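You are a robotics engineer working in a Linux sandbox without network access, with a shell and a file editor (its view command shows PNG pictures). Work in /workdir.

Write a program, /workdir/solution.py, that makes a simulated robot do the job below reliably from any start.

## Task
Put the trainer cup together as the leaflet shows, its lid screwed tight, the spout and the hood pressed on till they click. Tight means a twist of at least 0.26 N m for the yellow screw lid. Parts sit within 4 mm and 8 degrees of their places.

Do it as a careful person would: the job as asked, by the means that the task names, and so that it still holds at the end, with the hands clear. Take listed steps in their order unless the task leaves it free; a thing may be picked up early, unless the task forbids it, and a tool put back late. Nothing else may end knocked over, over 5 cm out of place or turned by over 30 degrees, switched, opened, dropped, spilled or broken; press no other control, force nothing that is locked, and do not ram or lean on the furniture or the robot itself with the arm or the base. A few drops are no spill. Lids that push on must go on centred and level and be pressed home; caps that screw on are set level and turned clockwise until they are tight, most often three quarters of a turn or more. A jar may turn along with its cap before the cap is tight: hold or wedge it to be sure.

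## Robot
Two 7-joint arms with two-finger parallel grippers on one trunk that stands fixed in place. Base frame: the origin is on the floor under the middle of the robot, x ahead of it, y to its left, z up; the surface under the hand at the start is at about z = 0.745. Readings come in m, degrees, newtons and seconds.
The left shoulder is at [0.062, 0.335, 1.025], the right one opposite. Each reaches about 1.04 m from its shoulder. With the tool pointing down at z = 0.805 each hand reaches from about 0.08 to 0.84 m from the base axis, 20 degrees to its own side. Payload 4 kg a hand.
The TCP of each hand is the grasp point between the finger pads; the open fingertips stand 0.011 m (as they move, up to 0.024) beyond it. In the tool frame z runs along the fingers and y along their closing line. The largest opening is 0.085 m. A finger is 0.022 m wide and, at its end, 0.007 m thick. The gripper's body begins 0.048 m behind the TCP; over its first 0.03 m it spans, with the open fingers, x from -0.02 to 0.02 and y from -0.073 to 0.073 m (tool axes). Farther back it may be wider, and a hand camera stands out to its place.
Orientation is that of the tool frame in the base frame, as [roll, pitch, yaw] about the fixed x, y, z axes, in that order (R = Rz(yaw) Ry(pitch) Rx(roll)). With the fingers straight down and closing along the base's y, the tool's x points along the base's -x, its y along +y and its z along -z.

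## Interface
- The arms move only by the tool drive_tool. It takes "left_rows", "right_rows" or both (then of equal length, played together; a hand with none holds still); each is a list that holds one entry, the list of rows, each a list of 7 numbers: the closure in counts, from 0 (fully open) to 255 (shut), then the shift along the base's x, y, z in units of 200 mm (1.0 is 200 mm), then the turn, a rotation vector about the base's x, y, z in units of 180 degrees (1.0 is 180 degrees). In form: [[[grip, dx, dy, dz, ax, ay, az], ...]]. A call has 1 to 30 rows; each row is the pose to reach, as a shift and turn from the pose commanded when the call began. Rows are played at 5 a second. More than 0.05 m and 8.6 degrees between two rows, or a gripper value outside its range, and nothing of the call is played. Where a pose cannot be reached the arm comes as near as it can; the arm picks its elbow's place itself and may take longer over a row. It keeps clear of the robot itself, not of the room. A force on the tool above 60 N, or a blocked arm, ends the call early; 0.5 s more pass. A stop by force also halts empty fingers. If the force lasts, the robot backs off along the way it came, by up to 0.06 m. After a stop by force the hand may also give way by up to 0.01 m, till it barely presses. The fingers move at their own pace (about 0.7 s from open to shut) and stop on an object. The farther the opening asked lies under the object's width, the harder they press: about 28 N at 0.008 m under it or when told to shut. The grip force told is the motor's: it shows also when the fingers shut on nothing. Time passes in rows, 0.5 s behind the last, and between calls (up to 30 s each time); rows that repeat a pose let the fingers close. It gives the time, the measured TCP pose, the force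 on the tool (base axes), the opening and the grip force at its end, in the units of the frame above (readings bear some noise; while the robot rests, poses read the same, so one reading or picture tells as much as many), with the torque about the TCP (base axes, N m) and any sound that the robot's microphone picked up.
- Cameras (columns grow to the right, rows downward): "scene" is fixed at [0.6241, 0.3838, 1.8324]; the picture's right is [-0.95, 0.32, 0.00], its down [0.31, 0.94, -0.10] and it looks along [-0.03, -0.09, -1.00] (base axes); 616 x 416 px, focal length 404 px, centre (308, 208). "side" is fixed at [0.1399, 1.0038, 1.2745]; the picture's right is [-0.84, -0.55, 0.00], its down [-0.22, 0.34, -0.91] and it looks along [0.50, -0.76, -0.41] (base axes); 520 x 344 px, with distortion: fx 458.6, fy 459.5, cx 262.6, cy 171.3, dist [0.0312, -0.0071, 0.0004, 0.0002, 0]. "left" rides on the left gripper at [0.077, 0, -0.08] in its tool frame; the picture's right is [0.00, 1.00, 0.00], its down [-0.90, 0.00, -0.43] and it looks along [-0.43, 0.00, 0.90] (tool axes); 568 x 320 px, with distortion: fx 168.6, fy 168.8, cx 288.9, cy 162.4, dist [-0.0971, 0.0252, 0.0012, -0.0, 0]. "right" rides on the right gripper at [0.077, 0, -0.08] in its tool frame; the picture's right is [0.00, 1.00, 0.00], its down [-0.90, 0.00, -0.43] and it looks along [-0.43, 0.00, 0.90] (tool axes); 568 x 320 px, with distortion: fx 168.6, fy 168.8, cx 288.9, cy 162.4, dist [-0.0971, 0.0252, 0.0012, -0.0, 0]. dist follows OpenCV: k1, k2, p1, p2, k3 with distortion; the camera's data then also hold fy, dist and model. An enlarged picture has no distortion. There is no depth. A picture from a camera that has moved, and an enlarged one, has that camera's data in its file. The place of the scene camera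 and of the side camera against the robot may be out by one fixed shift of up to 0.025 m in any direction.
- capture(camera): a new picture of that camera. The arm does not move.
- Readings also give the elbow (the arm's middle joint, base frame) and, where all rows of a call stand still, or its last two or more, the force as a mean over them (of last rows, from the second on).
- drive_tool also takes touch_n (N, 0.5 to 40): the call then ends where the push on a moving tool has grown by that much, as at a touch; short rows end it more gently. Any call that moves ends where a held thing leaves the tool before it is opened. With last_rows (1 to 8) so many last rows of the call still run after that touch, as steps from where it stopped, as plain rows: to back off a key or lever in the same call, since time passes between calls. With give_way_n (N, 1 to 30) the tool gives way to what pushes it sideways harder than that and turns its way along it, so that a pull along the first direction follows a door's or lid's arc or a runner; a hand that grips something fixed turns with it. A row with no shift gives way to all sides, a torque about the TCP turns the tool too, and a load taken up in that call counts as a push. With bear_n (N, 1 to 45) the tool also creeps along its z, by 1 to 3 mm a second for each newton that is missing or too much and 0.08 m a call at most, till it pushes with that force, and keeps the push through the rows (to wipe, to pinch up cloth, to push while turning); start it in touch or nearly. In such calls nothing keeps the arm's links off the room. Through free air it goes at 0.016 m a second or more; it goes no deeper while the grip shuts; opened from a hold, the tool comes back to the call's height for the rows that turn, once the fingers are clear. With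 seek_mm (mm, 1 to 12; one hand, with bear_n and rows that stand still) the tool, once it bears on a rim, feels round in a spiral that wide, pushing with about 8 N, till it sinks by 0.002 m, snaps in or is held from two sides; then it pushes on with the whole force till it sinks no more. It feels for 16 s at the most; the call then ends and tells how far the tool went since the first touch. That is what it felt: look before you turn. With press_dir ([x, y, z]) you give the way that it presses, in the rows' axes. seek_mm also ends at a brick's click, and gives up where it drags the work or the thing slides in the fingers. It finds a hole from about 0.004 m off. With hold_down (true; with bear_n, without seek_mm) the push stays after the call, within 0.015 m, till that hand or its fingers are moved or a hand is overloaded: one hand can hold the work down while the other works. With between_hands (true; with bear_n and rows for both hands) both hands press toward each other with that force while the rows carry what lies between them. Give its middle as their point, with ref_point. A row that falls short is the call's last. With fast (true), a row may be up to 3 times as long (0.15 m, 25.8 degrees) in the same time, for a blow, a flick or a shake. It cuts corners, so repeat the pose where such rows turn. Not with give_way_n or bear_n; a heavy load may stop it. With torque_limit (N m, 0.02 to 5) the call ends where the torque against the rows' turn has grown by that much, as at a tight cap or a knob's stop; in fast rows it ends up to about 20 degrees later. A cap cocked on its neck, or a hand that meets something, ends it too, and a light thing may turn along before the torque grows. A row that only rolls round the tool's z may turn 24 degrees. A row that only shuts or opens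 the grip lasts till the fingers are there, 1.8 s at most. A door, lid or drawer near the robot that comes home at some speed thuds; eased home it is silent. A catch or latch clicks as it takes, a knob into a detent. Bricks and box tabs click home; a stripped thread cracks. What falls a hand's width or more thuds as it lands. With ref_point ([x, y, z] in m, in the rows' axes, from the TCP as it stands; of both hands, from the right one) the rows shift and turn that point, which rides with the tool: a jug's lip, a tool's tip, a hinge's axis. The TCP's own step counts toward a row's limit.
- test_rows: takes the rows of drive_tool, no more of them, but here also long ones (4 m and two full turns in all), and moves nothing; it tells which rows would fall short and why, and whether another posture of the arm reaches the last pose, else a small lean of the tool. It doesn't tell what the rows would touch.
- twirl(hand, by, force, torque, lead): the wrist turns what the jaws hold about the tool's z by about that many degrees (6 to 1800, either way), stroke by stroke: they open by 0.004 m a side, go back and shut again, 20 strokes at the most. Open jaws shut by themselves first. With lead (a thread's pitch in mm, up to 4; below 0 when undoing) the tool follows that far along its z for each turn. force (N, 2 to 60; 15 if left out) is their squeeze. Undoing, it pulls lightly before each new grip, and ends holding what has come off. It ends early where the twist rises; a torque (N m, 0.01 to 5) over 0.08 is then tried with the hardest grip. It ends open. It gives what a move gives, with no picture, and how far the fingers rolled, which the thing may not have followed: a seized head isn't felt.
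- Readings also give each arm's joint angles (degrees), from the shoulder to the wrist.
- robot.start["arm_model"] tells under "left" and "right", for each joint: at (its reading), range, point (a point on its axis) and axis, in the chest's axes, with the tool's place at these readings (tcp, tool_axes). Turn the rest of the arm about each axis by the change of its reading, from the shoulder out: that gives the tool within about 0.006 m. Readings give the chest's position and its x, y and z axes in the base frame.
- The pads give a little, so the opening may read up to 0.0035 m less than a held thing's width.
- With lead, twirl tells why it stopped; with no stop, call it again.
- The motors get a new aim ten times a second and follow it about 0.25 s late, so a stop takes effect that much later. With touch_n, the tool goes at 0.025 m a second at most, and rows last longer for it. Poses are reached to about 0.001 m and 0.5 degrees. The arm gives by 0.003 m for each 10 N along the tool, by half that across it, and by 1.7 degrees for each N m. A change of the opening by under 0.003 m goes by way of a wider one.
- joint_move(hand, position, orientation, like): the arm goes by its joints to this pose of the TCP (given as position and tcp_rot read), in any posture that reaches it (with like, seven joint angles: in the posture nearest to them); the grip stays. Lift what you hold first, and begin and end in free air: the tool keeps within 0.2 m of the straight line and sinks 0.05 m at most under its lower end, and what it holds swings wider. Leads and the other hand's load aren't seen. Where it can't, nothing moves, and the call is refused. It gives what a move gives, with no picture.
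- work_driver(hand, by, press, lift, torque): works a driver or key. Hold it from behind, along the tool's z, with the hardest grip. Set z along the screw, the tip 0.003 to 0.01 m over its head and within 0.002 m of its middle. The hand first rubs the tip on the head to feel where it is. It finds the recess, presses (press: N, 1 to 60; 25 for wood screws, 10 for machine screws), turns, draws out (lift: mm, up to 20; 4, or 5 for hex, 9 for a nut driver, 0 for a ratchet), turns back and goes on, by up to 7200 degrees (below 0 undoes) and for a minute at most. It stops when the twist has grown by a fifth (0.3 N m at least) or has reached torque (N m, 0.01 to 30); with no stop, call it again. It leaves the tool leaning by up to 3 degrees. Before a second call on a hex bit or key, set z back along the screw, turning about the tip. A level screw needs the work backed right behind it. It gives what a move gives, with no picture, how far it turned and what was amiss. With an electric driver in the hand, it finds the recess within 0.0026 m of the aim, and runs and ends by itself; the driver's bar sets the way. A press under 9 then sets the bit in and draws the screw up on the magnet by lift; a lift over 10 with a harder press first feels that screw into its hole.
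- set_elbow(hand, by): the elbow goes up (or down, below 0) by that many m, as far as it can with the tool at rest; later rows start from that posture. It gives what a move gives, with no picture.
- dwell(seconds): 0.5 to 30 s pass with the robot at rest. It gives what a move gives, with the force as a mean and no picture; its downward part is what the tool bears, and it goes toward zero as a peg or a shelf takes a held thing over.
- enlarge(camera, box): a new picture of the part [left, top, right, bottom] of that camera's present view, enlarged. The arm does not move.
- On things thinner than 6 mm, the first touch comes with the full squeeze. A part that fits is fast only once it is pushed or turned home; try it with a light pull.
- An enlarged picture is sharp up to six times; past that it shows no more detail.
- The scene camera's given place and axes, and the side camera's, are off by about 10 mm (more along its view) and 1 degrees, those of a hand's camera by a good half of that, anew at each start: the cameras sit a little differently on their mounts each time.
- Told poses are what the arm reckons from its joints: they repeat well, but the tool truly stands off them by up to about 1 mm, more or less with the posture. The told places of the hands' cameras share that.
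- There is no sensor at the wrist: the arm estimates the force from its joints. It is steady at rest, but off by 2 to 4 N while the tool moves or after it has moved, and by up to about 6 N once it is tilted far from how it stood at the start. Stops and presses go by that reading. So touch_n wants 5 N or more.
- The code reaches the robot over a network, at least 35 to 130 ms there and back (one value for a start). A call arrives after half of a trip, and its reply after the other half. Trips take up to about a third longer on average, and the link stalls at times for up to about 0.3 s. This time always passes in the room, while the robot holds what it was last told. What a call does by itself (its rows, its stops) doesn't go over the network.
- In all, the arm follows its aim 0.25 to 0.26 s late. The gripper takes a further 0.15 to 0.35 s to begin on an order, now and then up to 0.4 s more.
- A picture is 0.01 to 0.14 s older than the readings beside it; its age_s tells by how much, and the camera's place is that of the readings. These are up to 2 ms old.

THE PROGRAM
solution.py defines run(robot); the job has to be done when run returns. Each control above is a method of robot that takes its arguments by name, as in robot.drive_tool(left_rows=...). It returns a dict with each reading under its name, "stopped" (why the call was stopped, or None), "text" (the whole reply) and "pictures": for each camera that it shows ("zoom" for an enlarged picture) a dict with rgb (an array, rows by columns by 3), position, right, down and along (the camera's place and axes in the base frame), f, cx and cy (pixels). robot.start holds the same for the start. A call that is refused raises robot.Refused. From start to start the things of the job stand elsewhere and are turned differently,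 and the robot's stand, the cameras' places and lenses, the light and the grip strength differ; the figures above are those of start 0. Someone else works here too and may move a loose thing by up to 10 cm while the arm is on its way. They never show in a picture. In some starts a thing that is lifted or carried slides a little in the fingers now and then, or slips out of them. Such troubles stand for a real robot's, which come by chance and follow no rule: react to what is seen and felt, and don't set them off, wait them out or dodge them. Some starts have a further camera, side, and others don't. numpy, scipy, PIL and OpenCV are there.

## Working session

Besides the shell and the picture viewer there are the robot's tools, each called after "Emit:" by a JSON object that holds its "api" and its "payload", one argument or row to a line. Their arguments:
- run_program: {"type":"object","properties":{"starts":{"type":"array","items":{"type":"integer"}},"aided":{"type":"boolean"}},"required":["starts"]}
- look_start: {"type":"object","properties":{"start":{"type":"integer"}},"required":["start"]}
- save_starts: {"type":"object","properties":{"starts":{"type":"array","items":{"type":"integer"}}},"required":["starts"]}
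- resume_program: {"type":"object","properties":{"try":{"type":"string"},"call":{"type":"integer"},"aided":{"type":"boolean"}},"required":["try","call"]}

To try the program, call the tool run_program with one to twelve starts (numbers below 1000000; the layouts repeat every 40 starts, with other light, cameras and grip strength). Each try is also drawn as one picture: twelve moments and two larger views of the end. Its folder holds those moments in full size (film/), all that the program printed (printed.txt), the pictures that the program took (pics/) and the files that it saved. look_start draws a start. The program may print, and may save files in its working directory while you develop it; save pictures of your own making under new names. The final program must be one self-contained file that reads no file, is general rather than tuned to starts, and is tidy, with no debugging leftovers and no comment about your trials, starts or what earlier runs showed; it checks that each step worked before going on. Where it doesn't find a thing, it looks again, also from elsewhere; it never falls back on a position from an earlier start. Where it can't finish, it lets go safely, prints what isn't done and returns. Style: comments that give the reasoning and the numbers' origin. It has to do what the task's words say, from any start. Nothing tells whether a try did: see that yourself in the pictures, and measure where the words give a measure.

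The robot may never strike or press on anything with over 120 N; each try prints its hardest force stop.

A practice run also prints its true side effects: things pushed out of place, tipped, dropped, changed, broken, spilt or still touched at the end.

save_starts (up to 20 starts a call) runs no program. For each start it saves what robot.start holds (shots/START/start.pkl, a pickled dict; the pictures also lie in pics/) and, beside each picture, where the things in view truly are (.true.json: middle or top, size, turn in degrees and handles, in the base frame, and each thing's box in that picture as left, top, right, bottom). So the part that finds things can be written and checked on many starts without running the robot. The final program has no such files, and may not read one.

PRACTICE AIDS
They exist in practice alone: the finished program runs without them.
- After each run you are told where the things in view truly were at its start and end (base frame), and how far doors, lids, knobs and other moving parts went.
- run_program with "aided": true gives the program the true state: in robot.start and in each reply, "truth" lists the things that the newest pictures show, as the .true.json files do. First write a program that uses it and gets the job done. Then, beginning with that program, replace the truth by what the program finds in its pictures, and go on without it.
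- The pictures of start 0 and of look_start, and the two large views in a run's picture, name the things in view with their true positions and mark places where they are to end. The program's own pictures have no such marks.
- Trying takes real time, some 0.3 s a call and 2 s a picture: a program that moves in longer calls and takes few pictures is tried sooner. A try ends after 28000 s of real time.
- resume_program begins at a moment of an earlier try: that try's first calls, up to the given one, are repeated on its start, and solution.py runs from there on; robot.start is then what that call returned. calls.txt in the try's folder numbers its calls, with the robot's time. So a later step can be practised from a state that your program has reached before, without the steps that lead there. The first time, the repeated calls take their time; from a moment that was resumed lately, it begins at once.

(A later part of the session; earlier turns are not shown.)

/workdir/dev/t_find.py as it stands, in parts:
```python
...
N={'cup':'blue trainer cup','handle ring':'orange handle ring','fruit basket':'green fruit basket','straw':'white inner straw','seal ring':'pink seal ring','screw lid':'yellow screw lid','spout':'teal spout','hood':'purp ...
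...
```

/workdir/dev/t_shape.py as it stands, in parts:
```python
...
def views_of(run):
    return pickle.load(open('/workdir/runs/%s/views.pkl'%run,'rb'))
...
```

```bash
cd /workdir && grep -v "cam \[" runs/021_start43/trace.txt | cut -c1-200 | awk '/> join seal/{p=1} p' | head -150
```

```text
 137.7 #88   > join seal ring
 137.7 #88    > pick seal ring
 137.7 #88     > plan_grip seal ring
 137.7 #88     < plan_grip [ 645. -115.  774.] b-38 t17
 143.1 #89     . drive l 22  [ 644.7 -115.2  863.8] o62.0 g0 F [ 0.2  0.5 -1.4] q [ 36  58 -14  49  24  61 -13]  
 143.1 #90     locate seal ring True [ 646.8 -110.7  739.8] lean 5 err[-1.7  2.  -5.2] tilt 4.8/0
 143.1 #90     locate screw lid False [ 545.9 -125.9  743.6] lean 0 err[-0.1  0.1 -1.4] tilt 0.1/0
 143.1 #90     locate hood False [626.8  78.6 747.2] lean 0 err[ 0.6  0.6 -1.8] tilt 0.4/0
 143.1 #91     FIT 20 ri0.73
 143.1 #91           seal ring [ 647.  -109.6  740.3] lean 16.2 err[-1.1  2.  -4.9] tilt 16.2/0 
 143.1 #91     > plan_grip seal ring
 143.1 #91     < plan_grip [ 647. -111.  770.] b-48 t14
 144.8 #92     . drive l 4  [ 647.7 -113.1  784.4] o62.0 g0 F [ 1.2 -1.5  0.8] q [ 30  64 -20  52  22  52   0]  
 146.5 #93     . drive l 6 {'touch_n': 6} [ 647.1 -112.2  770.2] o62.0 g0 F [ 2.3 -1.2 -0.6] q [ 30  65 -20  53  22  50   0]  
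 146.5 #93     > close_on seal ring
 146.5 #94      FIT 21 ri0.81
 146.5 #94            seal ring [ 648.6 -112.   744. ] lean 0.9 err[-0.5  1.1 -1. ] tilt 0.9/0 
 147.6 #95      . drive l 2 {'touch_n': 6} [ 645.4 -111.3  770.1] o62.0 g0 F [ 2.2 -1.4 -1.5] q [ 30  65 -20  53  22  50   0]  
 149.2 #96      . drive l 2  [ 645.6 -111.2  770.3] o47.6 g36 F [ 1.9 -1.4 -1.2] q [ 30  65 -20  53  22  50   0]  
 150.1 #97      . drive l 2  [ 645.  -111.5  789.9] o47.6 g35 F [ 1.4 -0.3 -3.9] q [ 29  64 -20  53  22  52   0]  
 150.1 #97     < close_on True
 150.1 #97    > offer seal ring [0. 0. 0.]
 155.3 #98     . drive l 23  [281.  208.2 917.9] o47.6 g35 F [ 0.7  0.7 -0.4] q [ 33   0 -11 136  20  40 -74]  
 155.3 #100    FIT 22 ri0.52 ri0.93 cu0.74 cu0.00 ri0.56 ri0.81 ba1.00 ba0.73
 155.3 #100          seal ring [283.2 210.3 891.7] lean 2.2 err[-0.7  1.5 -2.3] tilt 2.2/4 held [-0.6  0.4 17.1] [14.6 -4.2]
 155.3 #100          cup [282.5 211.3 745.1] lean 0.0 err[-1.5  1.3  0.1] tilt 0.0/0 yaw 0.0/-89.0 
 156.8 #101    . drive l 3  [280.7 208.1 916.6] o47.6 g35 F [ 1.2  0.4 -0.9] q [ 35   2 -13 136  24  42 -80]  
 156.8 #103    FIT 23 ri0.64 ri0.92 cu0.81 cu0.00 ri0.54 ri0.65 ba0.97 ba0.88
 156.8 #103          seal ring [283.6 211.  892.2] lean 1.2 err[-0.5  1.   0.2] tilt 1.2/2 held [-0.2  0.4 15.6] [13.6 -4.4]
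 156.8 #103          cup [282.7 211.1 745.1] lean 0.0 err[-1.3  1.1  0.1] tilt 0.0/0 yaw 0.0/-89.0 
 158.3 #104    . drive l 3  [281.3 207.9 915.3] o47.6 g35 F [ 1.9  1.2 -0.3] q [ 34   2 -12 135  22  42 -76]  
 160.6 #105    . drive l 8 {'touch_n': 6} [281.4 207.3 883.3] o47.6 g36 F [1.3 0.1 1. ] q [ 35   7 -12 139  28  34 -84] stopped in row 8 (left hand): the force on the tool changed by as much as was as
 160.6 #105   < offer np.False_
 160.6 #105   > offer seal ring [0.  1.2 0. ]
 162.5 #106    . drive l 7  [279.2 209.5 915.6] o47.6 g35 F [-0.5 -1.  -0.3] q [ 33   2 -13 136  22  42 -77]  
 162.5 #108    FIT 24 ri0.81 ri0.74 cu0.77 cu0.00 ri0.54 ri0.79 ba0.97 ba0.38
 162.5 #108          seal ring [281.6 212.2 891.9] lean 2.1 err[-0.3  0.4  0.9] tilt 2.1/2 held [ 0.1  0.4 14.8] [14.4 -6.5]
 162.5 #108          cup [282.6 211.4 745.1] lean 0.0 err[-0.4  1.4  0.1] tilt 0.0/0 yaw 0.0/-89.0 
 164.1 #109    . drive l 3  [281.4 209.3 914.1] o47.6 g35 F [-0.9 -0.6  1.2] q [ 35   3 -14 135  25  44 -81]  
 164.1 #111    FIT 25 ri0.96 ri0.92 cu0.81 cu0.00 ri0.55 ri0.55 ba0.97 ba0.67
 164.1 #111          seal ring [283.8 212.7 890.3] lean 0.3 err[-1.2  0.7  0.3] tilt 0.3/1 held [ 0.1  0.3 15. ] [14.6 -6.8]
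 164.1 #111          cup [282.4 211.2 745.1] lean 0.0 err[-0.6  1.2  0.1] tilt 0.0/0 yaw 0.0/-89.0 
 165.6 #112    . drive l 3  [280.6 209.  914.7] o47.6 g35 F [-1.  -0.1  0.7] q [ 35   4 -14 134  25  44 -81]  
 167.9 #113    . drive l 8 {'touch_n': 6} [281.3 207.9 882.2] o47.6 g35 F [ 1.1 -0.3 -0.9] q [ 37   9 -13 138  31  38 -89] stopped in row 8 (left hand): the force on the tool changed by as much as was
 167.9 #113   < offer np.False_
 167.9 #113   > offer seal ring [ 0.  -1.2  0. ]
 170.1 #114    . drive l 8  [278.8 210.4 914.7] o47.6 g36 F [0.8 0.4 0.2] q [ 34   0 -14 138  25  39 -66]  
 170.1 #116    FIT 26 ri0.86 ri0.84 cu0.88 cu0.00 ri0.54 ri0.71 ba0.09 ba0.30
 170.1 #116          seal ring [282.2 213.1 891.2] lean 0.8 err[-0.9  1.2  1.2] tilt 0.8/1 held [-0.1  0.3 14.9] [14.  -7.1]
 170.1 #116          cup [282.5 211.1 745.1] lean 0.0 err[-0.5  1.1  0.1] tilt 0.0/0 yaw 0.0/-89.0 
 171.6 #117    . drive l 3  [279.7 206.9 914.7] o47.6 g35 F [-0.4  1.7 -0.4] q [ 34   1 -14 137  24  40 -65]  
 171.6 #119    FIT 27 ri0.84 ri0.84 cu0.84 cu0.00 ri0.57 ri0.71 ba0.12 ba0.56
 171.6 #119          seal ring [282.6 210.  890.9] lean 0.4 err[-0.3  1.   0.9] tilt 0.4/1 held [-0.1  0.3 15.1] [14.1 -7.2]
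 171.6 #119          cup [282.6 211.  745.1] lean 0.0 err[-0.4  1.   0.1] tilt 0.0/0 yaw 0.0/-89.0 
 173.2 #120    . drive l 3  [280.1 206.4 914.5] o47.6 g35 F [ 0.3  1.5 -0.7] q [ 34   1 -14 137  24  40 -66]  
 175.5 #121    . drive l 8 {'touch_n': 6} [280.7 206.  881.6] o47.6 g35 F [ 0.   0.4 -1.6] q [ 35   6 -14 141  33  32 -76] stopped in row 8 (left hand): the force on the tool changed by as much as was
 175.5 #121   < offer np.True_
 176.9 #122   . drive l 2  [280.7 206.  881.6] o62.4 g0 F [-0.1  1.  -1.6] q [ 35   6 -14 141  33  32 -76]  
 176.9 #122   > sits seal ring 0.111
 179.0 #123    . drive l 7  [282.  211.2 928.4] o62.4 g0 F [ 1.  -0.9  1.1] q [ 25   2  -3 129   0  49 -29]  
 179.0 #125    FIT 28 ri0.92 ri0.94 cu0.79 cu0.00 ri0.54 ri0.74 ba0.33 ba0.20
 179.0 #125          seal ring [283.4 208.4 856.3] lean 0.3 err[-0.6  0.4  0.3] tilt 0.3/0 
 179.0 #125          cup [282.9 210.7 745.1] lean 0.0 err[-0.1  0.7  0.1] tilt 0.0/0 yaw 0.0/-88.0 
 179.0 #125   < sits True
 179.0 #125  > join screw lid
 179.0 #125   > pick screw lid
 179.0 #125    > plan_grip screw lid
 179.0 #125    < plan_grip [ 546. -126.  778.] b-44 t0
 183.8 #126    . drive l 19  [ 545.1 -125.7  868.7] o72.4 g0 F [-0.1 -0.5 -0.3] q [40 59 -9 44  8 78 -3]  
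 183.8 #127    locate screw lid True [ 545.6 -124.8  745.5] lean 0 err[-0.4  1.2  0.5] tilt 0.0/0
 183.8 #127    locate hood True [626.8  81.9 747.5] lean 0 err[ 0.8  3.9 -1.5] tilt 0.0/0
 183.8 #128    FIT 29 li0.99
 183.8 #128          screw lid [ 546.  -125.3  746.3] lean 0.0 err[-0.   0.7  1.3] tilt 0.0/0 
 183.8 #128    > plan_grip screw lid
 183.8 #128    < plan_grip [ 546. -125.  781.] b-44 t0
 185.2 #129    . drive l 3  [ 546.7 -127.2  818.1] o72.4 g0 F [ 1.8 -2.   0.2] q [40 62 -9 46  8 72 -3]  
 187.8 #130    . drive l 10 {'touch_n': 6} [ 546.4 -126.8  781.2] o72.4 g0 F [0.7 0.9 0.2] q [40 64 -9 48  8 68 -3]  
 187.8 #130    > close_on screw lid
 187.8 #131     FIT 30 li0.85
 187.8 #131           screw lid [ 545.4 -125.3  744.8] lean 0.1 err[-0.6  0.7 -0.2] tilt 0.1/0 
 189.4 #132     . drive l 2  [ 546.4 -126.9  781.5] o58.8 g41 F [ 0.5  1.  -0.3] q [40 64 -9 48  8 68 -3]  
 190.4 #133     . drive l 2  [ 546.6 -126.5  801.4] o58.8 g41 F [ 0.1  0.9 -1.9] q [40 63 -9 48  8 70 -3]  
 190.4 #133    < close_on True
 190.4 #133   > offer screw lid [0. 0. 0.]
 195.6 #134    . drive l 23  [285.2 209.5 928.4] o58.8 g41 F [ 1.4  2.2 -0.9] q [ 26   3  -1 129  -1  49 -26]  
 195.6 #136    FIT 31 li0.97 li0.95 cu0.66 cu0.00 ri0.70 ri0.70 ba0.07 ba0.00 ri0.90 ri0.07
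 195.6 #136          screw lid [283.7 210.  892.8] lean 0.9 err[-0.1  1.3  0.8] tilt 0.9/0 held [-0.4  0.4 16.1] [ 0.2 -0.3]
 195.6 #136          cup [283.  211.2 745.1] lean 0.0 err[0.  1.2 0.1] tilt 0.0/0 yaw 0.0/-88.0 
 197.1 #137    . drive l 3  [284.3 210.5 926.1] o58.8 g41 F [ 0.   1.6 -1.5] q [ 26   2  -2 129   0  48 -28]  
 199.8 #138    . drive l 10 {'touch_n': 6} [284.3 210.3 882.8] o58.8 g42 F [0. 1. 1.] q [ 26   8  -2 134   1  37 -28] stopped in row 10 (left hand): the force on the tool changed by as much as was ask
 199.8 #138   < offer np.True_
 201.5 #139   . drive l 2  [284.4 210.2 882.8] o72.8 g0 F [0.3 0.2 0.7] q [ 26   8  -2 134   1  37 -28]  
 201.5 #139   > sits screw lid 0.101
 203.3 #140    . drive l 6  [282.9 211.1 936.6] o72.8 g0 F [-0.3  0.4 -1.9] q [ 26   1  -2 128   0  50 -28]  
 203.3 #142    FIT 32 li0.97 li0.98 cu0.86 cu0.00 ri0.53 ri0.58 ba0.00 ba0.00 ri0.00 ri0.00
 203.3 #142          screw lid [283.  211.4 846.6] lean 0.8 err[0.1 0.7 0.6] tilt 0.8/0 
 203.3 #142          cup [283.  211.7 745.1] lean 0.0 err[-0.   0.7  0.1] tilt 0.0/0 yaw 0.0/-88.0 
 203.3 #142   < sits True
 203.3 #142  > screw
 208.0 #143   . drive l 19  [283.  211.7 936. ] o72.8 g0 F [ 0.1  0.1 -1.8] q [  27    1    0  128    0   51 -163]  
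 209.4 #144   . drive r 4  [282.1 166.6 815.8] o68.4 g0 F [-1.8 -3.2  1. ] q [  1  92 -50 128  42 -48  60]  
 212.1 #145   . drive r 10 {'touch_n': 8} [282.4 205.4 808.9] o68.4 g0 F [-3.4 -2.6 -1.2] q [  6  93 -52 123  39 -48  59]  
 214.3 #146   . drive r 2  [282.4 205.1 809. ] o57.6 g44 F [-3.4 -2.6 -1.2] q [  6  93 -52 123  39 -48  59]  
 215.9 #147   . drive l 5  [282.8 211.6 880.9] o72.8 g0 F [-0.1  1.  -0.5] q [  27    9    0  134   -1   37 -162]  
 217.9 #148   . drive l 2  [282.5 211.5 881.7] o58.4 g43 F [-0.7  0.6 -1. ] q [  26    8    0  134   -1   37 -161]  
 222.1 #149   . drive l 8 {'bear_n': 6, 'torque_limit': 0.28} [282.8 211.7 879.5] o58.4 g42 F [-0.9  1.4  5.6] q [  7  10 -23 134   6  37 -28]  
 226.4 #150   . drive l 8 {'bear_n': 6, 'torque_limit': 0.28} [282.5 211.3 877.7] o58.4 g42 F [ 0.5 -0.2  2.2] q [-19  17 -54 133  20  39  97]  
 227.5 #151   . drive l 1 {'bear_n': 6, 'torque_limit': 0.28} [282.8 211.6 877.5] o58.4 g42 F [-1.3  0.7  5.9] q [-22  18 -60 133  24  40 110]  
 229.3 #152   . drive l 2  [282.6 211.5 877.5] o71.2 g0 F [ 0.5 -0.4 -1.2] q [-22  18 -60 133  24  40 110]  
 230.1 #153   . drive l 1  [282.8 211.4 875.9] o71.2 g0 F [ 0.8  0.3 -0.9] q [-22  19 -59 133  24  40 110]  
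 232.6 #154   . drive l 8  [282.8 211.1 875.4] o71.2 g0 F [ 1.1 -0.2 -0.7] q [ 65  11  44 136 -13  37   3]  
 235.3 #155   . drive l 9  [283.2 211.8 876.1] o71.2 g0 F [2.8 0.7 0.3] q [  92   36   95  136  -45   58 -102]  
 237.2 #156   . drive l 2  [282.6 211.4 876.3] o59.2 g43 F [1.7 0.  3.1] q [  91   36   95  136  -45   58 -102]  
 241.6 #157   . drive l 9 {'bear_n': 6, 'torque_limit': 0.28} [282.5 211.4 874.4] o58.8 g43 F [-1.1 -0.1  6.8] q [ 71  13  51 136 -15  38   3]  
 243.0 #158   . drive l 2 {'bear_n': 6, 'torque_limit': 0.28} [282.7 211.7 874. ] o58.8 g43 F [-1.2  1.1  3.7] q [ 63  11  41 136 -12  37  32]  
 245.2 #159   . drive l 2  [282.1 211.6 874. ] o70.8 g0 F [ 0.3  1.  -2.2] q [ 64  11  41 136 -12  37  31]  
 246.0 #160   . drive l 1  [283.2 211.8 873. ] o70.8 g0 F [ 0.1  0.6 -1.9] q [ 63  11  41 136 -12  36  33]  
 248.1 #161   . drive l 2  [282.5 211.5 873.5] o58.8 g43 F [0.2 1.  1.4] q [ 62  11  41 136 -13  37  33]  
 251.2 #162   . drive l 21 {'bear_n': 6, 'torque_limit': 0.28} [282.8 211.2 872.9] o58.8 g43 F [-0.6  0.3 -1.1] q [ 48  10  24 135  -7  36  92] stopped in row 14 (left hand): the torque grew by the am
 253.6 #163   . drive l 5 {'bear_n': 8, 'torque_limit': 0.8} [283.6 211.3 872.3] o58.8 g43 F [-1.7 -1.3  5.9] q [ 47  10  22 136  -7  36  98]  
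 253.6 #163   > twist
 256.8 #166   < twist np.float64(0.6183333333333333)
 258.5 #167   . drive l 2  [283.9 211.3 872.3] o70.8 g0 F [ 0.  -0.9 -0.6] q [ 47  10  22 135  -7  36  99]  
 258.5 #167   > twist
 261.7 #170   < twist np.float64(0.2916666666666667)
 263.2 #171   . drive r 2  [282.9 205.4 808.9] o67.6 g0 F [-2.9 -1.1 -2.8] q [  6  93 -52 123  39 -49  59]  
 265.2 #172   . drive r 7  [281.4 106.9 826.6] o67.6 g0 F [-1.5 -0.6 -1.9] q [ -8  91 -47 135  47 -48  60]  
 266.1 #173   . drive l 2  [282.4 212.1 928.7] o70.8 g0 F [ 1.   1.2 -1.5] q [ 48   2  22 130  -1  49  93]  
 268.3 #174   . drive l 8  [282.4 211.5 925.9] o70.8 g0 F [0.7 0.7 0.1] q [ 46   2  19 130  -1  48 139]  
 268.3 #174   > sits screw lid 0.095
 269.8 #175    . drive l 5  [282.  211.7 926. ] o70.8 g0 F [ 0.6  1.  -1.7] q [ 46   2  19 130  -1  48 139]  
 269.8 #177    FIT 33 li0.94 li0.98 cu0.88 cu0.00 ri0.57 ri0.65 ba0.00 ba0.00 ri0.00 ri0.00
 269.8 #177          screw lid [281.8 211.7 840.3] lean 1.2 err[-0.1  1.1  0.3] tilt 1.2/0 
 269.8 #177          cup [282.1 212.2 745.1] lean 0.0 err[0.1 1.2 0.1] tilt 0.0/0 yaw 0.0/-88.0 
 269.8 #177   < sits True
 269.8 #177  > join spout
 269.8 #177   > pick spout
 269.8 #177    > park_right
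 272.6 #178     . drive r 9  [ 360.4   29.6 1000.3] o67.6 g0 F [-1.8 -2.1  0.3] q [-36  75 -80 132  50  -8  34]  
 278.2 #179     . joint r 0  [ 320.2 -350.4 1000.2] o67.6 g0 F [-0.2  1.5 -0.2] q [-13  -3  -8 118   0  65  35]  
 278.2 #179    > plan_grip spout
 278.2 #179    < plan_grip [415.  89. 788.] b-35 t0
 283.6 #180    . drive l 21  [413.6  88.6 875.2] o25.2 g0 F [-1.  -0.1 -0.3] q [ 60  31  38 105 -24  52  25]  
 283.6 #181    locate spout True [415.7  87.9 747.1] lean 0 err[ 0.7 -0.1  2.1] tilt 0.0/0
 283.6 #181    locate hood False [626.8  78.6 747.2] lean 0 err[ 0.6  0.6 -1.8] tilt 0.4/0
 283.6 #182    FIT 34 sp0.42
 283.6 #182          spout [410.7  91.2 735.2] lean 0.1 err[-4.3  3.2 -9.8] tilt 0.1/0 
 283.6 #182    > search spout
 287.2 #183     . drive l 14  [ 472.6  101.  1043.1] o25.2 g0 F [ 0.3  0.4 -1. ] q [ 71  25  58  86 -18  73 -28]  
 290.5 #186     . drive l 13  [ 430.3   53.9 1043.7] o25.2 g0 F [ 1.6  0.3 -0.8] q [ 66  18  42  90 -16  69  23]  
```

```bash
cd /workdir && grep -l twirl runs/*/solution.py runs/*/calls.txt dev/*.py 2>/dev/null; grep -v "cam \[" runs/021_start44/trace.txt | cut -c1-260 | awk '/> screw/{p=1} p' | head -70; sed -n 140,150p runs/021_start43/calls.txt | cut -c1-200
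```

```text
runs/016_start1/solution.py
runs/016_start1/calls.txt
 221.8 #156  > screw
 226.6 #157   . drive l 19  [420.4 212.9 935.5] o72.8 g0 F [-1.2 -1.9 -0.6] q [  25   17   10  109   -4   54 -149]  
 227.9 #158   . drive r 4  [419.9 167.9 815.7] o68.0 g0 F [ 1.6 -0.1 -1. ] q [-13  98 -66 108  62 -14  41]  
 230.5 #159   . drive r 10 {'touch_n': 8} [419.9 206.4 808.7] o68.0 g0 F [ 1.8 -0.3 -2.2] q [ -7  98 -65 103  60 -16  41]  
 232.5 #160   . drive r 2  [420.  206.6 808.9] o57.6 g32 F [ 2.1  0.3 -1.5] q [ -7  98 -65 103  60 -16  41]  
 234.1 #161   . drive l 5  [419.4 212.9 880.4] o72.8 g0 F [ 1.   0.1 -0.1] q [  25   22    9  114   -6   44 -147]  
 236.1 #162   . drive l 2  [419.5 212.8 880.9] o58.7 g32 F [ 0.6 -0.4 -0.6] q [  24   22    9  114   -6   44 -146]  
 238.3 #163   . drive l 8 {'bear_n': 6, 'torque_limit': 0.28} [419.5 212.7 880.4] o58.7 g33 F [-1.1  1.3 -1.7] q [  17   22    0  114   -1   44 -110] stopped in row 3 (left hand): the torque grew by the amount asked; the commanded pose is n 
 239.9 #164   . drive l 5 {'bear_n': 8, 'torque_limit': 0.8} [420.1 212.7 879.9] o58.7 g33 F [-2.5  1.9  7.6] q [  15   22   -2  113    0   44 -104]  
 239.9 #164   > twist
 243.0 #167   < twist np.float64(0.12333333333333334)
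 244.8 #168   . drive l 2  [420.  212.6 880. ] o70.8 g0 F [-0.8  0.4 -1. ] q [  15   22   -2  114    0   44 -104]  
 244.8 #168   > twist
 248.0 #171   < twist np.float64(0.05833333333333334)
 248.7 #172   . drive l 1  [420.2 212.3 875.9] o70.8 g0 F [-0.3 -0.3 -0.5] q [  15   23   -2  114    0   44 -104]  
 250.6 #173   . drive l 2  [419.9 212.3 876. ] o58.7 g32 F [-0.4 -0.2 -0.2] q [  15   23   -2  114    0   44 -104]  
 254.9 #174   . drive l 8 {'bear_n': 6, 'torque_limit': 0.28} [420.1 212.7 873.9] o58.7 g32 F [-1.   0.3  5.7] q [-11  28 -39 113  23  46  17]  
 258.3 #175   . drive l 6 {'bear_n': 6, 'torque_limit': 0.28} [419.9 212.7 872.6] o58.7 g32 F [-3.   1.2  8.7] q [-26  41 -66 113  44  57 104]  
 260.0 #176   . drive l 2  [419.9 212.8 872.6] o70.8 g0 F [-1.1  0.  -0.5] q [-26  41 -66 113  44  57 104]  
 260.8 #177   . drive l 1  [419.7 212.8 870.5] o70.8 g0 F [-1.4 -0.4 -0.9] q [-25  41 -66 113  45  57 103]  
 263.2 #178   . drive l 8  [420.2 211.9 870.8] o70.8 g0 F [ 0.7  1.  -0.4] q [ 52  28  48 116 -29  48  27]  
 266.1 #179   . drive l 9  [420.1 212.7 870. ] o70.8 g0 F [ 0.   2.8 -1.1] q [ 68  60  96 116 -61  83 -89]  
 268.1 #180   . drive l 2  [419.8 212.8 870.3] o58.7 g33 F [-0.2  2.2 -1.7] q [ 68  60  96 116 -60  83 -89]  
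 272.6 #181   . drive l 9 {'bear_n': 6, 'torque_limit': 0.28} [420.1 212.3 868.3] o58.7 g32 F [-0.6  1.3  4.8] q [ 58  33  58 116 -36  52  38]  
 274.0 #182   . drive l 2 {'bear_n': 6, 'torque_limit': 0.28} [419.9 212.3 867.9] o58.7 g32 F [-0.3  1.8  6. ] q [ 52  29  47 116 -29  47  64]  
 275.8 #183   . drive l 2  [419.7 212.3 867.9] o70.8 g0 F [ 0.2  1.  -1.5] q [ 52  29  47 116 -29  47  64]  
 276.5 #184   . drive l 1  [419.7 212.3 867.9] o70.8 g0 F [ 0.3  1.1 -1.5] q [ 52  29  47 116 -29  47  64]  
 278.4 #185   . drive l 2  [419.7 212.3 868.1] o58.7 g32 F [ 0.7  0.2 -0.3] q [ 52  29  47 116 -29  47  64]  
 281.7 #186   . drive l 19 {'bear_n': 6, 'torque_limit': 0.28} [420.1 212.  867.6] o58.7 g34 F [-0.3 -0.2 -1.1] q [ 38  25  27 115 -16  44 114] stopped in row 12 (left hand): the torque grew by the amount asked; the commanded pose is  
 283.7 #187   . drive l 5 {'bear_n': 12, 'torque_limit': 0.8} [421.9 211.7 866.7] o58.7 g33 F [-0.5 -0.5 -0.7] q [ 36  25  25 115 -16  44 117] stopped in row 5 (left hand): the torque grew by the amount asked; the commanded pose is n 
 283.7 #187   > twist
 286.9 #190   < twist np.float64(-0.22)
 288.4 #191   . drive l 2  [421.7 211.8 866.7] o70.8 g0 F [-0.1  0.  -1.3] q [ 36  25  25 115 -16  44 117]  
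 288.4 #191   > twist
 291.6 #194   < twist np.float64(-0.09999999999999999)
 292.4 #195   . drive l 1  [421.7 211.8 866.7] o70.8 g0 F [-0.1  0.  -1.3] q [ 36  25  25 115 -16  43 117]  
 294.2 #196   . drive l 2  [421.7 211.8 866.9] o58.7 g33 F [-0.9  0.6 -0.1] q [ 36  25  25 115 -16  44 117]  
 295.1 #197   . drive l 8 {'bear_n': 6, 'torque_limit': 0.28} [422.6 211.3 866.7] o58.7 g33 F [-1.5 -2.2 -0.3] q [ 35  25  24 115 -15  44 118] stopped in row 2 (left hand): the torque grew by the amount asked; the commanded pose is n 
 297.1 #198   . drive l 5 {'bear_n': 16, 'torque_limit': 0.8} [424.2 211.5 864.5] o58.7 g32 F [-3.  -1.  14.1] q [ 33  25  21 114 -14  43 124]  
 297.1 #198   > twist
 300.3 #201   < twist np.float64(0.19666666666666666)
 302.5 #202   . drive l 2  [422.9 211.7 864.5] o70.8 g0 F [ 0.2 -0.3 -1.4] q [ 33  25  21 115 -14  43 124]  
 302.5 #202   > twist
 305.7 #205   < twist np.float64(-0.075)
 306.4 #206   . drive l 1  [422.  211.4 858.9] o70.8 g0 F [ 0.2 -1.  -2.4] q [ 33  25  21 115 -14  42 125]  
 309.0 #207   . drive l 8  [422.8 211.6 859.3] o70.8 g0 F [ 0.3  0.7 -1.8] q [ 66  47  80 116 -53  66  16]  
 311.6 #208   . drive l 7  [422.3 212.2 859.4] o70.8 g0 F [-1.4  0.7 -1.7] q [ 67  68 101 116 -66  91 -82]  
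 313.5 #209   . drive l 2  [422.5 211.7 859.8] o58.1 g33 F [-1.8  0.5  2. ] q [ 67  68 101 116 -66  91 -83]  
 314.5 #210   . drive l 25 {'bear_n': 6, 'torque_limit': 0.28} [423.1 212.1 859.8] o58.1 g32 F [-2.2  2.   0.3] q [ 67  67 100 116 -66  89 -78] stopped in row 3 (left hand): the torque grew by the amount asked; the commanded pose is n 
 315.8 #211   . drive l 5 {'bear_n': 16, 'torque_limit': 0.8} [423.8 212.4 859.8] o58.1 g32 F [-1.4  1.7  0. ] q [ 67  66 100 116 -65  88 -76] stopped in row 4 (left hand): the torque grew by the amount asked; the commanded pose is n 
 315.8 #211   > twist
 318.9 #214   < twist np.float64(-0.12666666666666668)
 320.3 #215   . drive l 2  [423.8 212.4 859.8] o70.0 g0 F [-0.1  1.1 -0.8] q [ 67  66 100 116 -66  88 -76]  
 320.3 #215   > twist
 323.5 #218   < twist np.float64(0.010000000000000002)
 324.2 #219   . drive l 1  [423.7 212.5 858.6] o70.0 g0 F [-0.1  1.2 -1. ] q [ 67  67 100 116 -66  88 -76]  
 326.2 #220   . drive l 2  [423.7 212.5 858.8] o58.1 g32 F [ 0.7  0.3 -2.2] q [ 67  67 100 116 -66  88 -76]  
 327.0 #221   . drive l 26 {'bear_n': 6, 'torque_limit': 0.28} [424.1 212.3 858.7] o58.1 g33 F [ 0.3  0.3 -1.7] q [ 67  66  99 116 -65  88 -75] stopped in row 2 (left hand): the torque grew by the amount asked; the commanded pose is n 
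 328.4 #222   . drive l 5 {'bear_n': 16, 'torque_limit': 0.8} [424.9 212.6 858.7] o58.1 g32 F [ 0.1 -0.7 -0.4] q [ 67  66  99 116 -65  87 -73] stopped in row 4 (left hand): the torque grew by the amount asked; the commanded pose is n 
 328.4 #222   > twist
 331.5 #225   < twist np.float64(-0.14500000000000002)
 332.9 #226   . drive l 2  [424.8 212.7 858.7] o70.0 g0 F [-0.4  1.  -0.4] q [ 67  66  99 116 -65  87 -73]  
 332.9 #226   > twist
 336.1 #229   < twist np.float64(-0.09333333333333334)
 336.8 #230   . drive l 1  [424.8 212.7 858.7] o70.0 g0 F [-0.7  1.1 -0.6] q [ 67  66  99 116 -65  87 -73]  
 338.7 #231   . drive l 2  [424.8 212.7 858.8] o58.1 g33 F [-0.9 -0.3  2.3] q [ 67  66  99 116 -65  87 -73]  
 339.5 #232   . drive l 26 {'bear_n': 6, 'torque_limit': 0.28} [425.4 212.5 858.8] o58.1 g32 F [ 0.5  0.8 -0.4] q [ 67  65  98 116 -65  86 -72] stopped in row 2 (left hand): the torque grew by the amount asked; the commanded pose is n 
 341.0 #233   . drive l 5 {'bear_n': 16, 'torque_limit': 0.8} [425.7 212.7 858.7] o58.1 g33 F [ 1.3  1.3 -1.4] q [ 67  64  98 117 -65  85 -69] stopped in row 4 (left hand): the torque grew by the amount asked; the commanded pose is n 
 341.0 #233   > twist
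 344.2 #236   < twist np.float64(-0.4116666666666666)
140 203.3 s drive_tool
141 203.3 s enlarge
142 203.4 s enlarge
143 208.0 s drive_tool
144 209.4 s drive_tool
145 212.1 s drive_tool
146 214.3 s drive_tool
147 215.9 s drive_tool
148 217.9 s drive_tool
149 222.1 s drive_tool
150 226.4 s drive_tool
```

```bash
cd /workdir && cat runs/016_start1/printed.txt | cut -c1-600 | head -40; grep -n twirl runs/016_start1/solution.py runs/016_start1/calls.txt
```

```text
start cmd -120.3 yaw -120.4 T 0.05 sd 0.10 TR -0.28 sd 0.06 [0.3201, 0.1701, 0.87] 34.6 34.4
    cup -2.0 lid-cup -109.0 ring-cup 179.0
[-0.03, 0.14, 0.75] [0.78, -0.04, -0.87]
cw0 cmd -125.3 yaw -124.0 T 0.37 sd 0.20 TR -0.47 sd 0.28 [0.3201, 0.1698, 0.87] 34.8 34.7
    cup -4.0 lid-cup -110.0 ring-cup 179.0
[0.06, 0.1, 0.65] [0.75, 0.08, -0.49]
cw1 cmd -130.3 yaw -129.4 T 0.59 sd 0.06 TR -0.42 sd 0.08 [0.3202, 0.1697, 0.87] 35.3 35.5
    cup -8.0 lid-cup -112.0 ring-cup 178.0
[0.19, 0.0, 0.6] [0.8, 0.27, -0.41]
cw2 cmd -135.3 yaw -134.3 T 0.24 sd 0.07 TR -0.28 sd 0.08 [0.32, 0.1705, 0.87] 34.9 34.7
    cup -12.0 lid-cup -112.0 ring-cup 179.0
[-0.23, 0.33, 0.77] [0.91, -0.06, -1.05]
cw bear0 cmd -138.5 yaw -139.1 T 0.39 sd 0.13 TR -0.54 sd 0.21 [0.3212, 0.1702, 0.8693] 34.7 34.7
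    cup -13.0 lid-cup -113.0 ring-cup 179.0
[0.1, 0.24, 0.92] [0.63, 0.16, -1.13]
cw bear1 cmd -143.2 yaw -143.8 T 0.57 sd 0.19 TR -0.77 sd 0.27 [0.3208, 0.17, 0.8685] 34.5 34.8
    cup -14.0 lid-cup -114.0 ring-cup 179.0
[0.1, 0.29, 0.67] [0.74, -0.05, -1.02]
cw bear2 cmd -148.4 yaw -149.1 T 0.42 sd 0.06 TR -0.73 sd 0.13 [0.3204, 0.1697, 0.8668] 35.1 34.3
    cup -14.0 lid-cup -114.0 ring-cup 179.0
   >> the twist at the wrist rose to the torque asked for ['fingers rolled: 1.0', 'strokes: 2', 'stopped: the twist at the wrist rose to the torque asked for']
 left t 314.3 p [0.3199, 0.1702, 0.8674] r [179.9, -0.5, -163.3] F [-0.4, -0.4, 0.7] T [0.13, 0.1, -0.09] o 0.0733 0.1 q [2.1, 20.5, -36.2, 125.8, 18.5, 39.2, 112.1]
    cup -14.0 lid-cup -114.0 ring-cup 179.0
real 207.98244190216064
runs/016_start1/solution.py:19:    r=b.upd(robot.twirl(hand='left',by=30,force=40,torque=.8,lead=4)); b.say(r); b.show('left'); yaw(b)
runs/016_start1/calls.txt:210:210 314.3 s twirl
```

```bash
cd /workdir && cat > solution.py <<'EOF'
import numpy as np, time
def run(robot):
    t0=time.time()
    def yaw():
        r=robot.capture(camera='scene'); r2=robot.capture(camera='right')
        T={t['name']:t for t in (r.get('truth') or [])+(r2.get('truth') or [])}
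        print('   ',[(k.split()[-1],T[k]['yaw'],T[k]['centre']) for k in ('blue trainer cup','yellow screw lid','orange handle ring') if k in T])
    def say(r):
        print([l[:170] for l in r['text'].split('\n') if not l.startswith(('left_','right_','chest','left joints allow','right joints allow','taken'))], r['left_position'], r['left_tcp_rot'], r['left_joint angles'], r['left_opening'], round(time.time()-t0))
    yaw()
    for by,force,torque in ((300,20,0.35),(400,20,0.35),(30,20,0.35),(30,20,0.45)):
        say(robot.twirl(hand='left',by=by,force=force,torque=torque,lead=4)); yaw()
EOF
```

```text
(no output)
```

Emit:
{"api": "resume_program", "payload": {
  "try": "021_start43",
  "call": 147,
  "aided": true
}}

```text
start 43: the program ran to its end; ended at 283 s after 14 calls; force stops 0; side effects: trainer is still touched; picture: runs/022_start43/film.png
truly, at the start (base frame, m): blue trainer cup middle [0.512, 0.22, 0.799], turned -103.0 degrees; orange handle ring middle [0.463, 0.343, 0.773], turned 134.0 degrees; green fruit basket middle [0.554, 0.499, 0.78], turned 91.0 degrees; white inner straw middle [0.603, 0.401, 0.813], turned 102.0 degrees; pink seal ring middle [0.649, -0.113, 0.751], turned -162.0 degrees; yellow screw lid middle [0.546, -0.126, 0.767], turned 97.0 degrees; teal spout middle [0.415, 0.088, 0.763], turned 142.0 degrees; purple hood middle [0.626, 0.078, 0.772], turned -122.0 degrees; cream tray middle [0.55, 0.436, 0.764], turned -78.0 degrees; white tray middle [0.561, 0.015, 0.751], turned -78.0 degrees; trainer cup leaflet middle [0.794, 0.23, 0.878], turned -90.0 degrees
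truly, at the end (base frame, m): blue trainer cup middle [0.282, 0.209, 0.799], turned -81.0 degrees; orange handle ring middle [0.283, 0.208, 0.809], turned -173.0 degrees; green fruit basket middle [0.282, 0.21, 0.831], turned 61.0 degrees; white inner straw middle [0.283, 0.21, 0.818], turned 107.0 degrees; pink seal ring middle [0.282, 0.209, 0.862], turned -107.0 degrees; yellow screw lid middle [0.282, 0.21, 0.862], turned -44.0 degrees; teal spout middle [0.415, 0.088, 0.763], turned 142.0 degrees; purple hood middle [0.626, 0.078, 0.772], turned -122.0 degrees; white tray middle [0.561, 0.015, 0.751], turned -78.0 degrees; cream tray middle [0.55, 0.436, 0.764], turned -78.0 degrees
    [('cup', -88.0, [0.282, 0.211, 0.799]), ('lid', 142.0, [0.282, 0.211, 0.868]), ('ring', -179.0, [0.282, 0.21, 0.809])]
['clock: 228.3', 'fingers rolled: 300.0', 'strokes: 2'] [0.2826, 0.2119, 0.8784] [-179.3, -0.3, -164.9] [-14.5, 14.2, -48.2, 133.6, 16.2, 37.7, 119.2] 0.0724 56
    [('cup', -88.0, [0.282, 0.211, 0.799]), ('lid', -158.0, [0.282, 0.211, 0.865]), ('ring', -179.0, [0.283, 0.21, 0.809])]
['clock: 258.6', 'fingers rolled: 236.0', 'strokes: 4', 'stopped: the twist at the wrist rose to the torque asked for'] [0.2838, 0.2108, 0.8779] [-178.8, -0.6, -178.3] [-33.2, 37.8, -86.4, 132.9, 47.1, 54.4, 94.4] 0.0728 167
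    [('cup', -84.0, [0.282, 0.209, 0.799]), ('lid', -46.0, [0.282, 0.21, 0.862]), ('ring', -176.0, [0.283, 0.209, 0.809])]
['clock: 270.4', 'fingers rolled: 1.0', 'strokes: 2', 'stopped: the twist at the wrist rose to the torque asked for'] [0.2839, 0.2101, 0.8784] [-178.7, -0.9, -179.5] [-33.3, 38.4, -86.8, 132.6, 47.1, 55.0, 95.7] 0.0728 202
    [('cup', -82.0, [0.282, 0.209, 0.799]), ('lid', -44.0, [0.282, 0.21, 0.862]), ('ring', -174.0, [0.283, 0.208, 0.809])]
['clock: 283.1', 'fingers rolled: 12.0', 'strokes: 2', 'stopped: the twist at the wrist rose to the torque asked for'] [0.2839, 0.21, 0.8792] [-178.9, -0.6, 169.0] [-32.9, 41.0, -89.2, 132.4, 49.0, 58.0, 103.9] 0.0732 243
    [('cup', -81.0, [0.282, 0.209, 0.799]), ('lid', -44.0, [0.282, 0.21, 0.862]), ('ring', -173.0, [0.283, 0.208, 0.809])]
```

```bash
cd /workdir && cat > /tmp/l.py <<'EOF'
import sys; sys.path.insert(0,'/workdir/dev')
from t_shape import *
for run in sys.argv[1:]:
    last=None
    for f in views_of(run):
        t=f['truth']; l=t.get(N['screw lid']); c=t.get(N['cup']); r=t.get(N['handle ring'])
        if l and abs(l['centre'][0]-c['centre'][0])<.01 and abs(l['centre'][1]-c['centre'][1])<.01:
            s=(l['yaw'],c['yaw'],(l['yaw']-c['yaw'])%360,r['yaw'],l['centre'][2])
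            if s!=last: print(run,f['n'],s)
            last=s
EOF
python3 /tmp/l.py 021_start43 021_start44; grep -n "lid-cup" runs/01[2-7]_start1/printed.txt | head -40
```

```text
021_start43 135 (141.0, -88.0, 229.0, 180.0, 0.914)
021_start43 141 (141.0, -88.0, 229.0, 180.0, 0.868)
021_start43 176 (-47.0, -88.0, 41.0, -180.0, 0.862)
021_start44 149 (50.0, -2.0, 52.0, 179.0, 0.912)
021_start44 155 (50.0, -2.0, 52.0, 179.0, 0.868)
021_start44 290 (-176.0, -33.0, 217.0, 147.0, 0.862)
runs/016_start1/printed.txt:2:    cup -2.0 lid-cup -109.0 ring-cup 179.0
runs/016_start1/printed.txt:5:    cup -4.0 lid-cup -110.0 ring-cup 179.0
runs/016_start1/printed.txt:8:    cup -8.0 lid-cup -112.0 ring-cup 178.0
runs/016_start1/printed.txt:11:    cup -12.0 lid-cup -112.0 ring-cup 179.0
runs/016_start1/printed.txt:14:    cup -13.0 lid-cup -113.0 ring-cup 179.0
runs/016_start1/printed.txt:17:    cup -14.0 lid-cup -114.0 ring-cup 179.0
runs/016_start1/printed.txt:20:    cup -14.0 lid-cup -114.0 ring-cup 179.0
runs/016_start1/printed.txt:23:    cup -14.0 lid-cup -114.0 ring-cup 179.0
```

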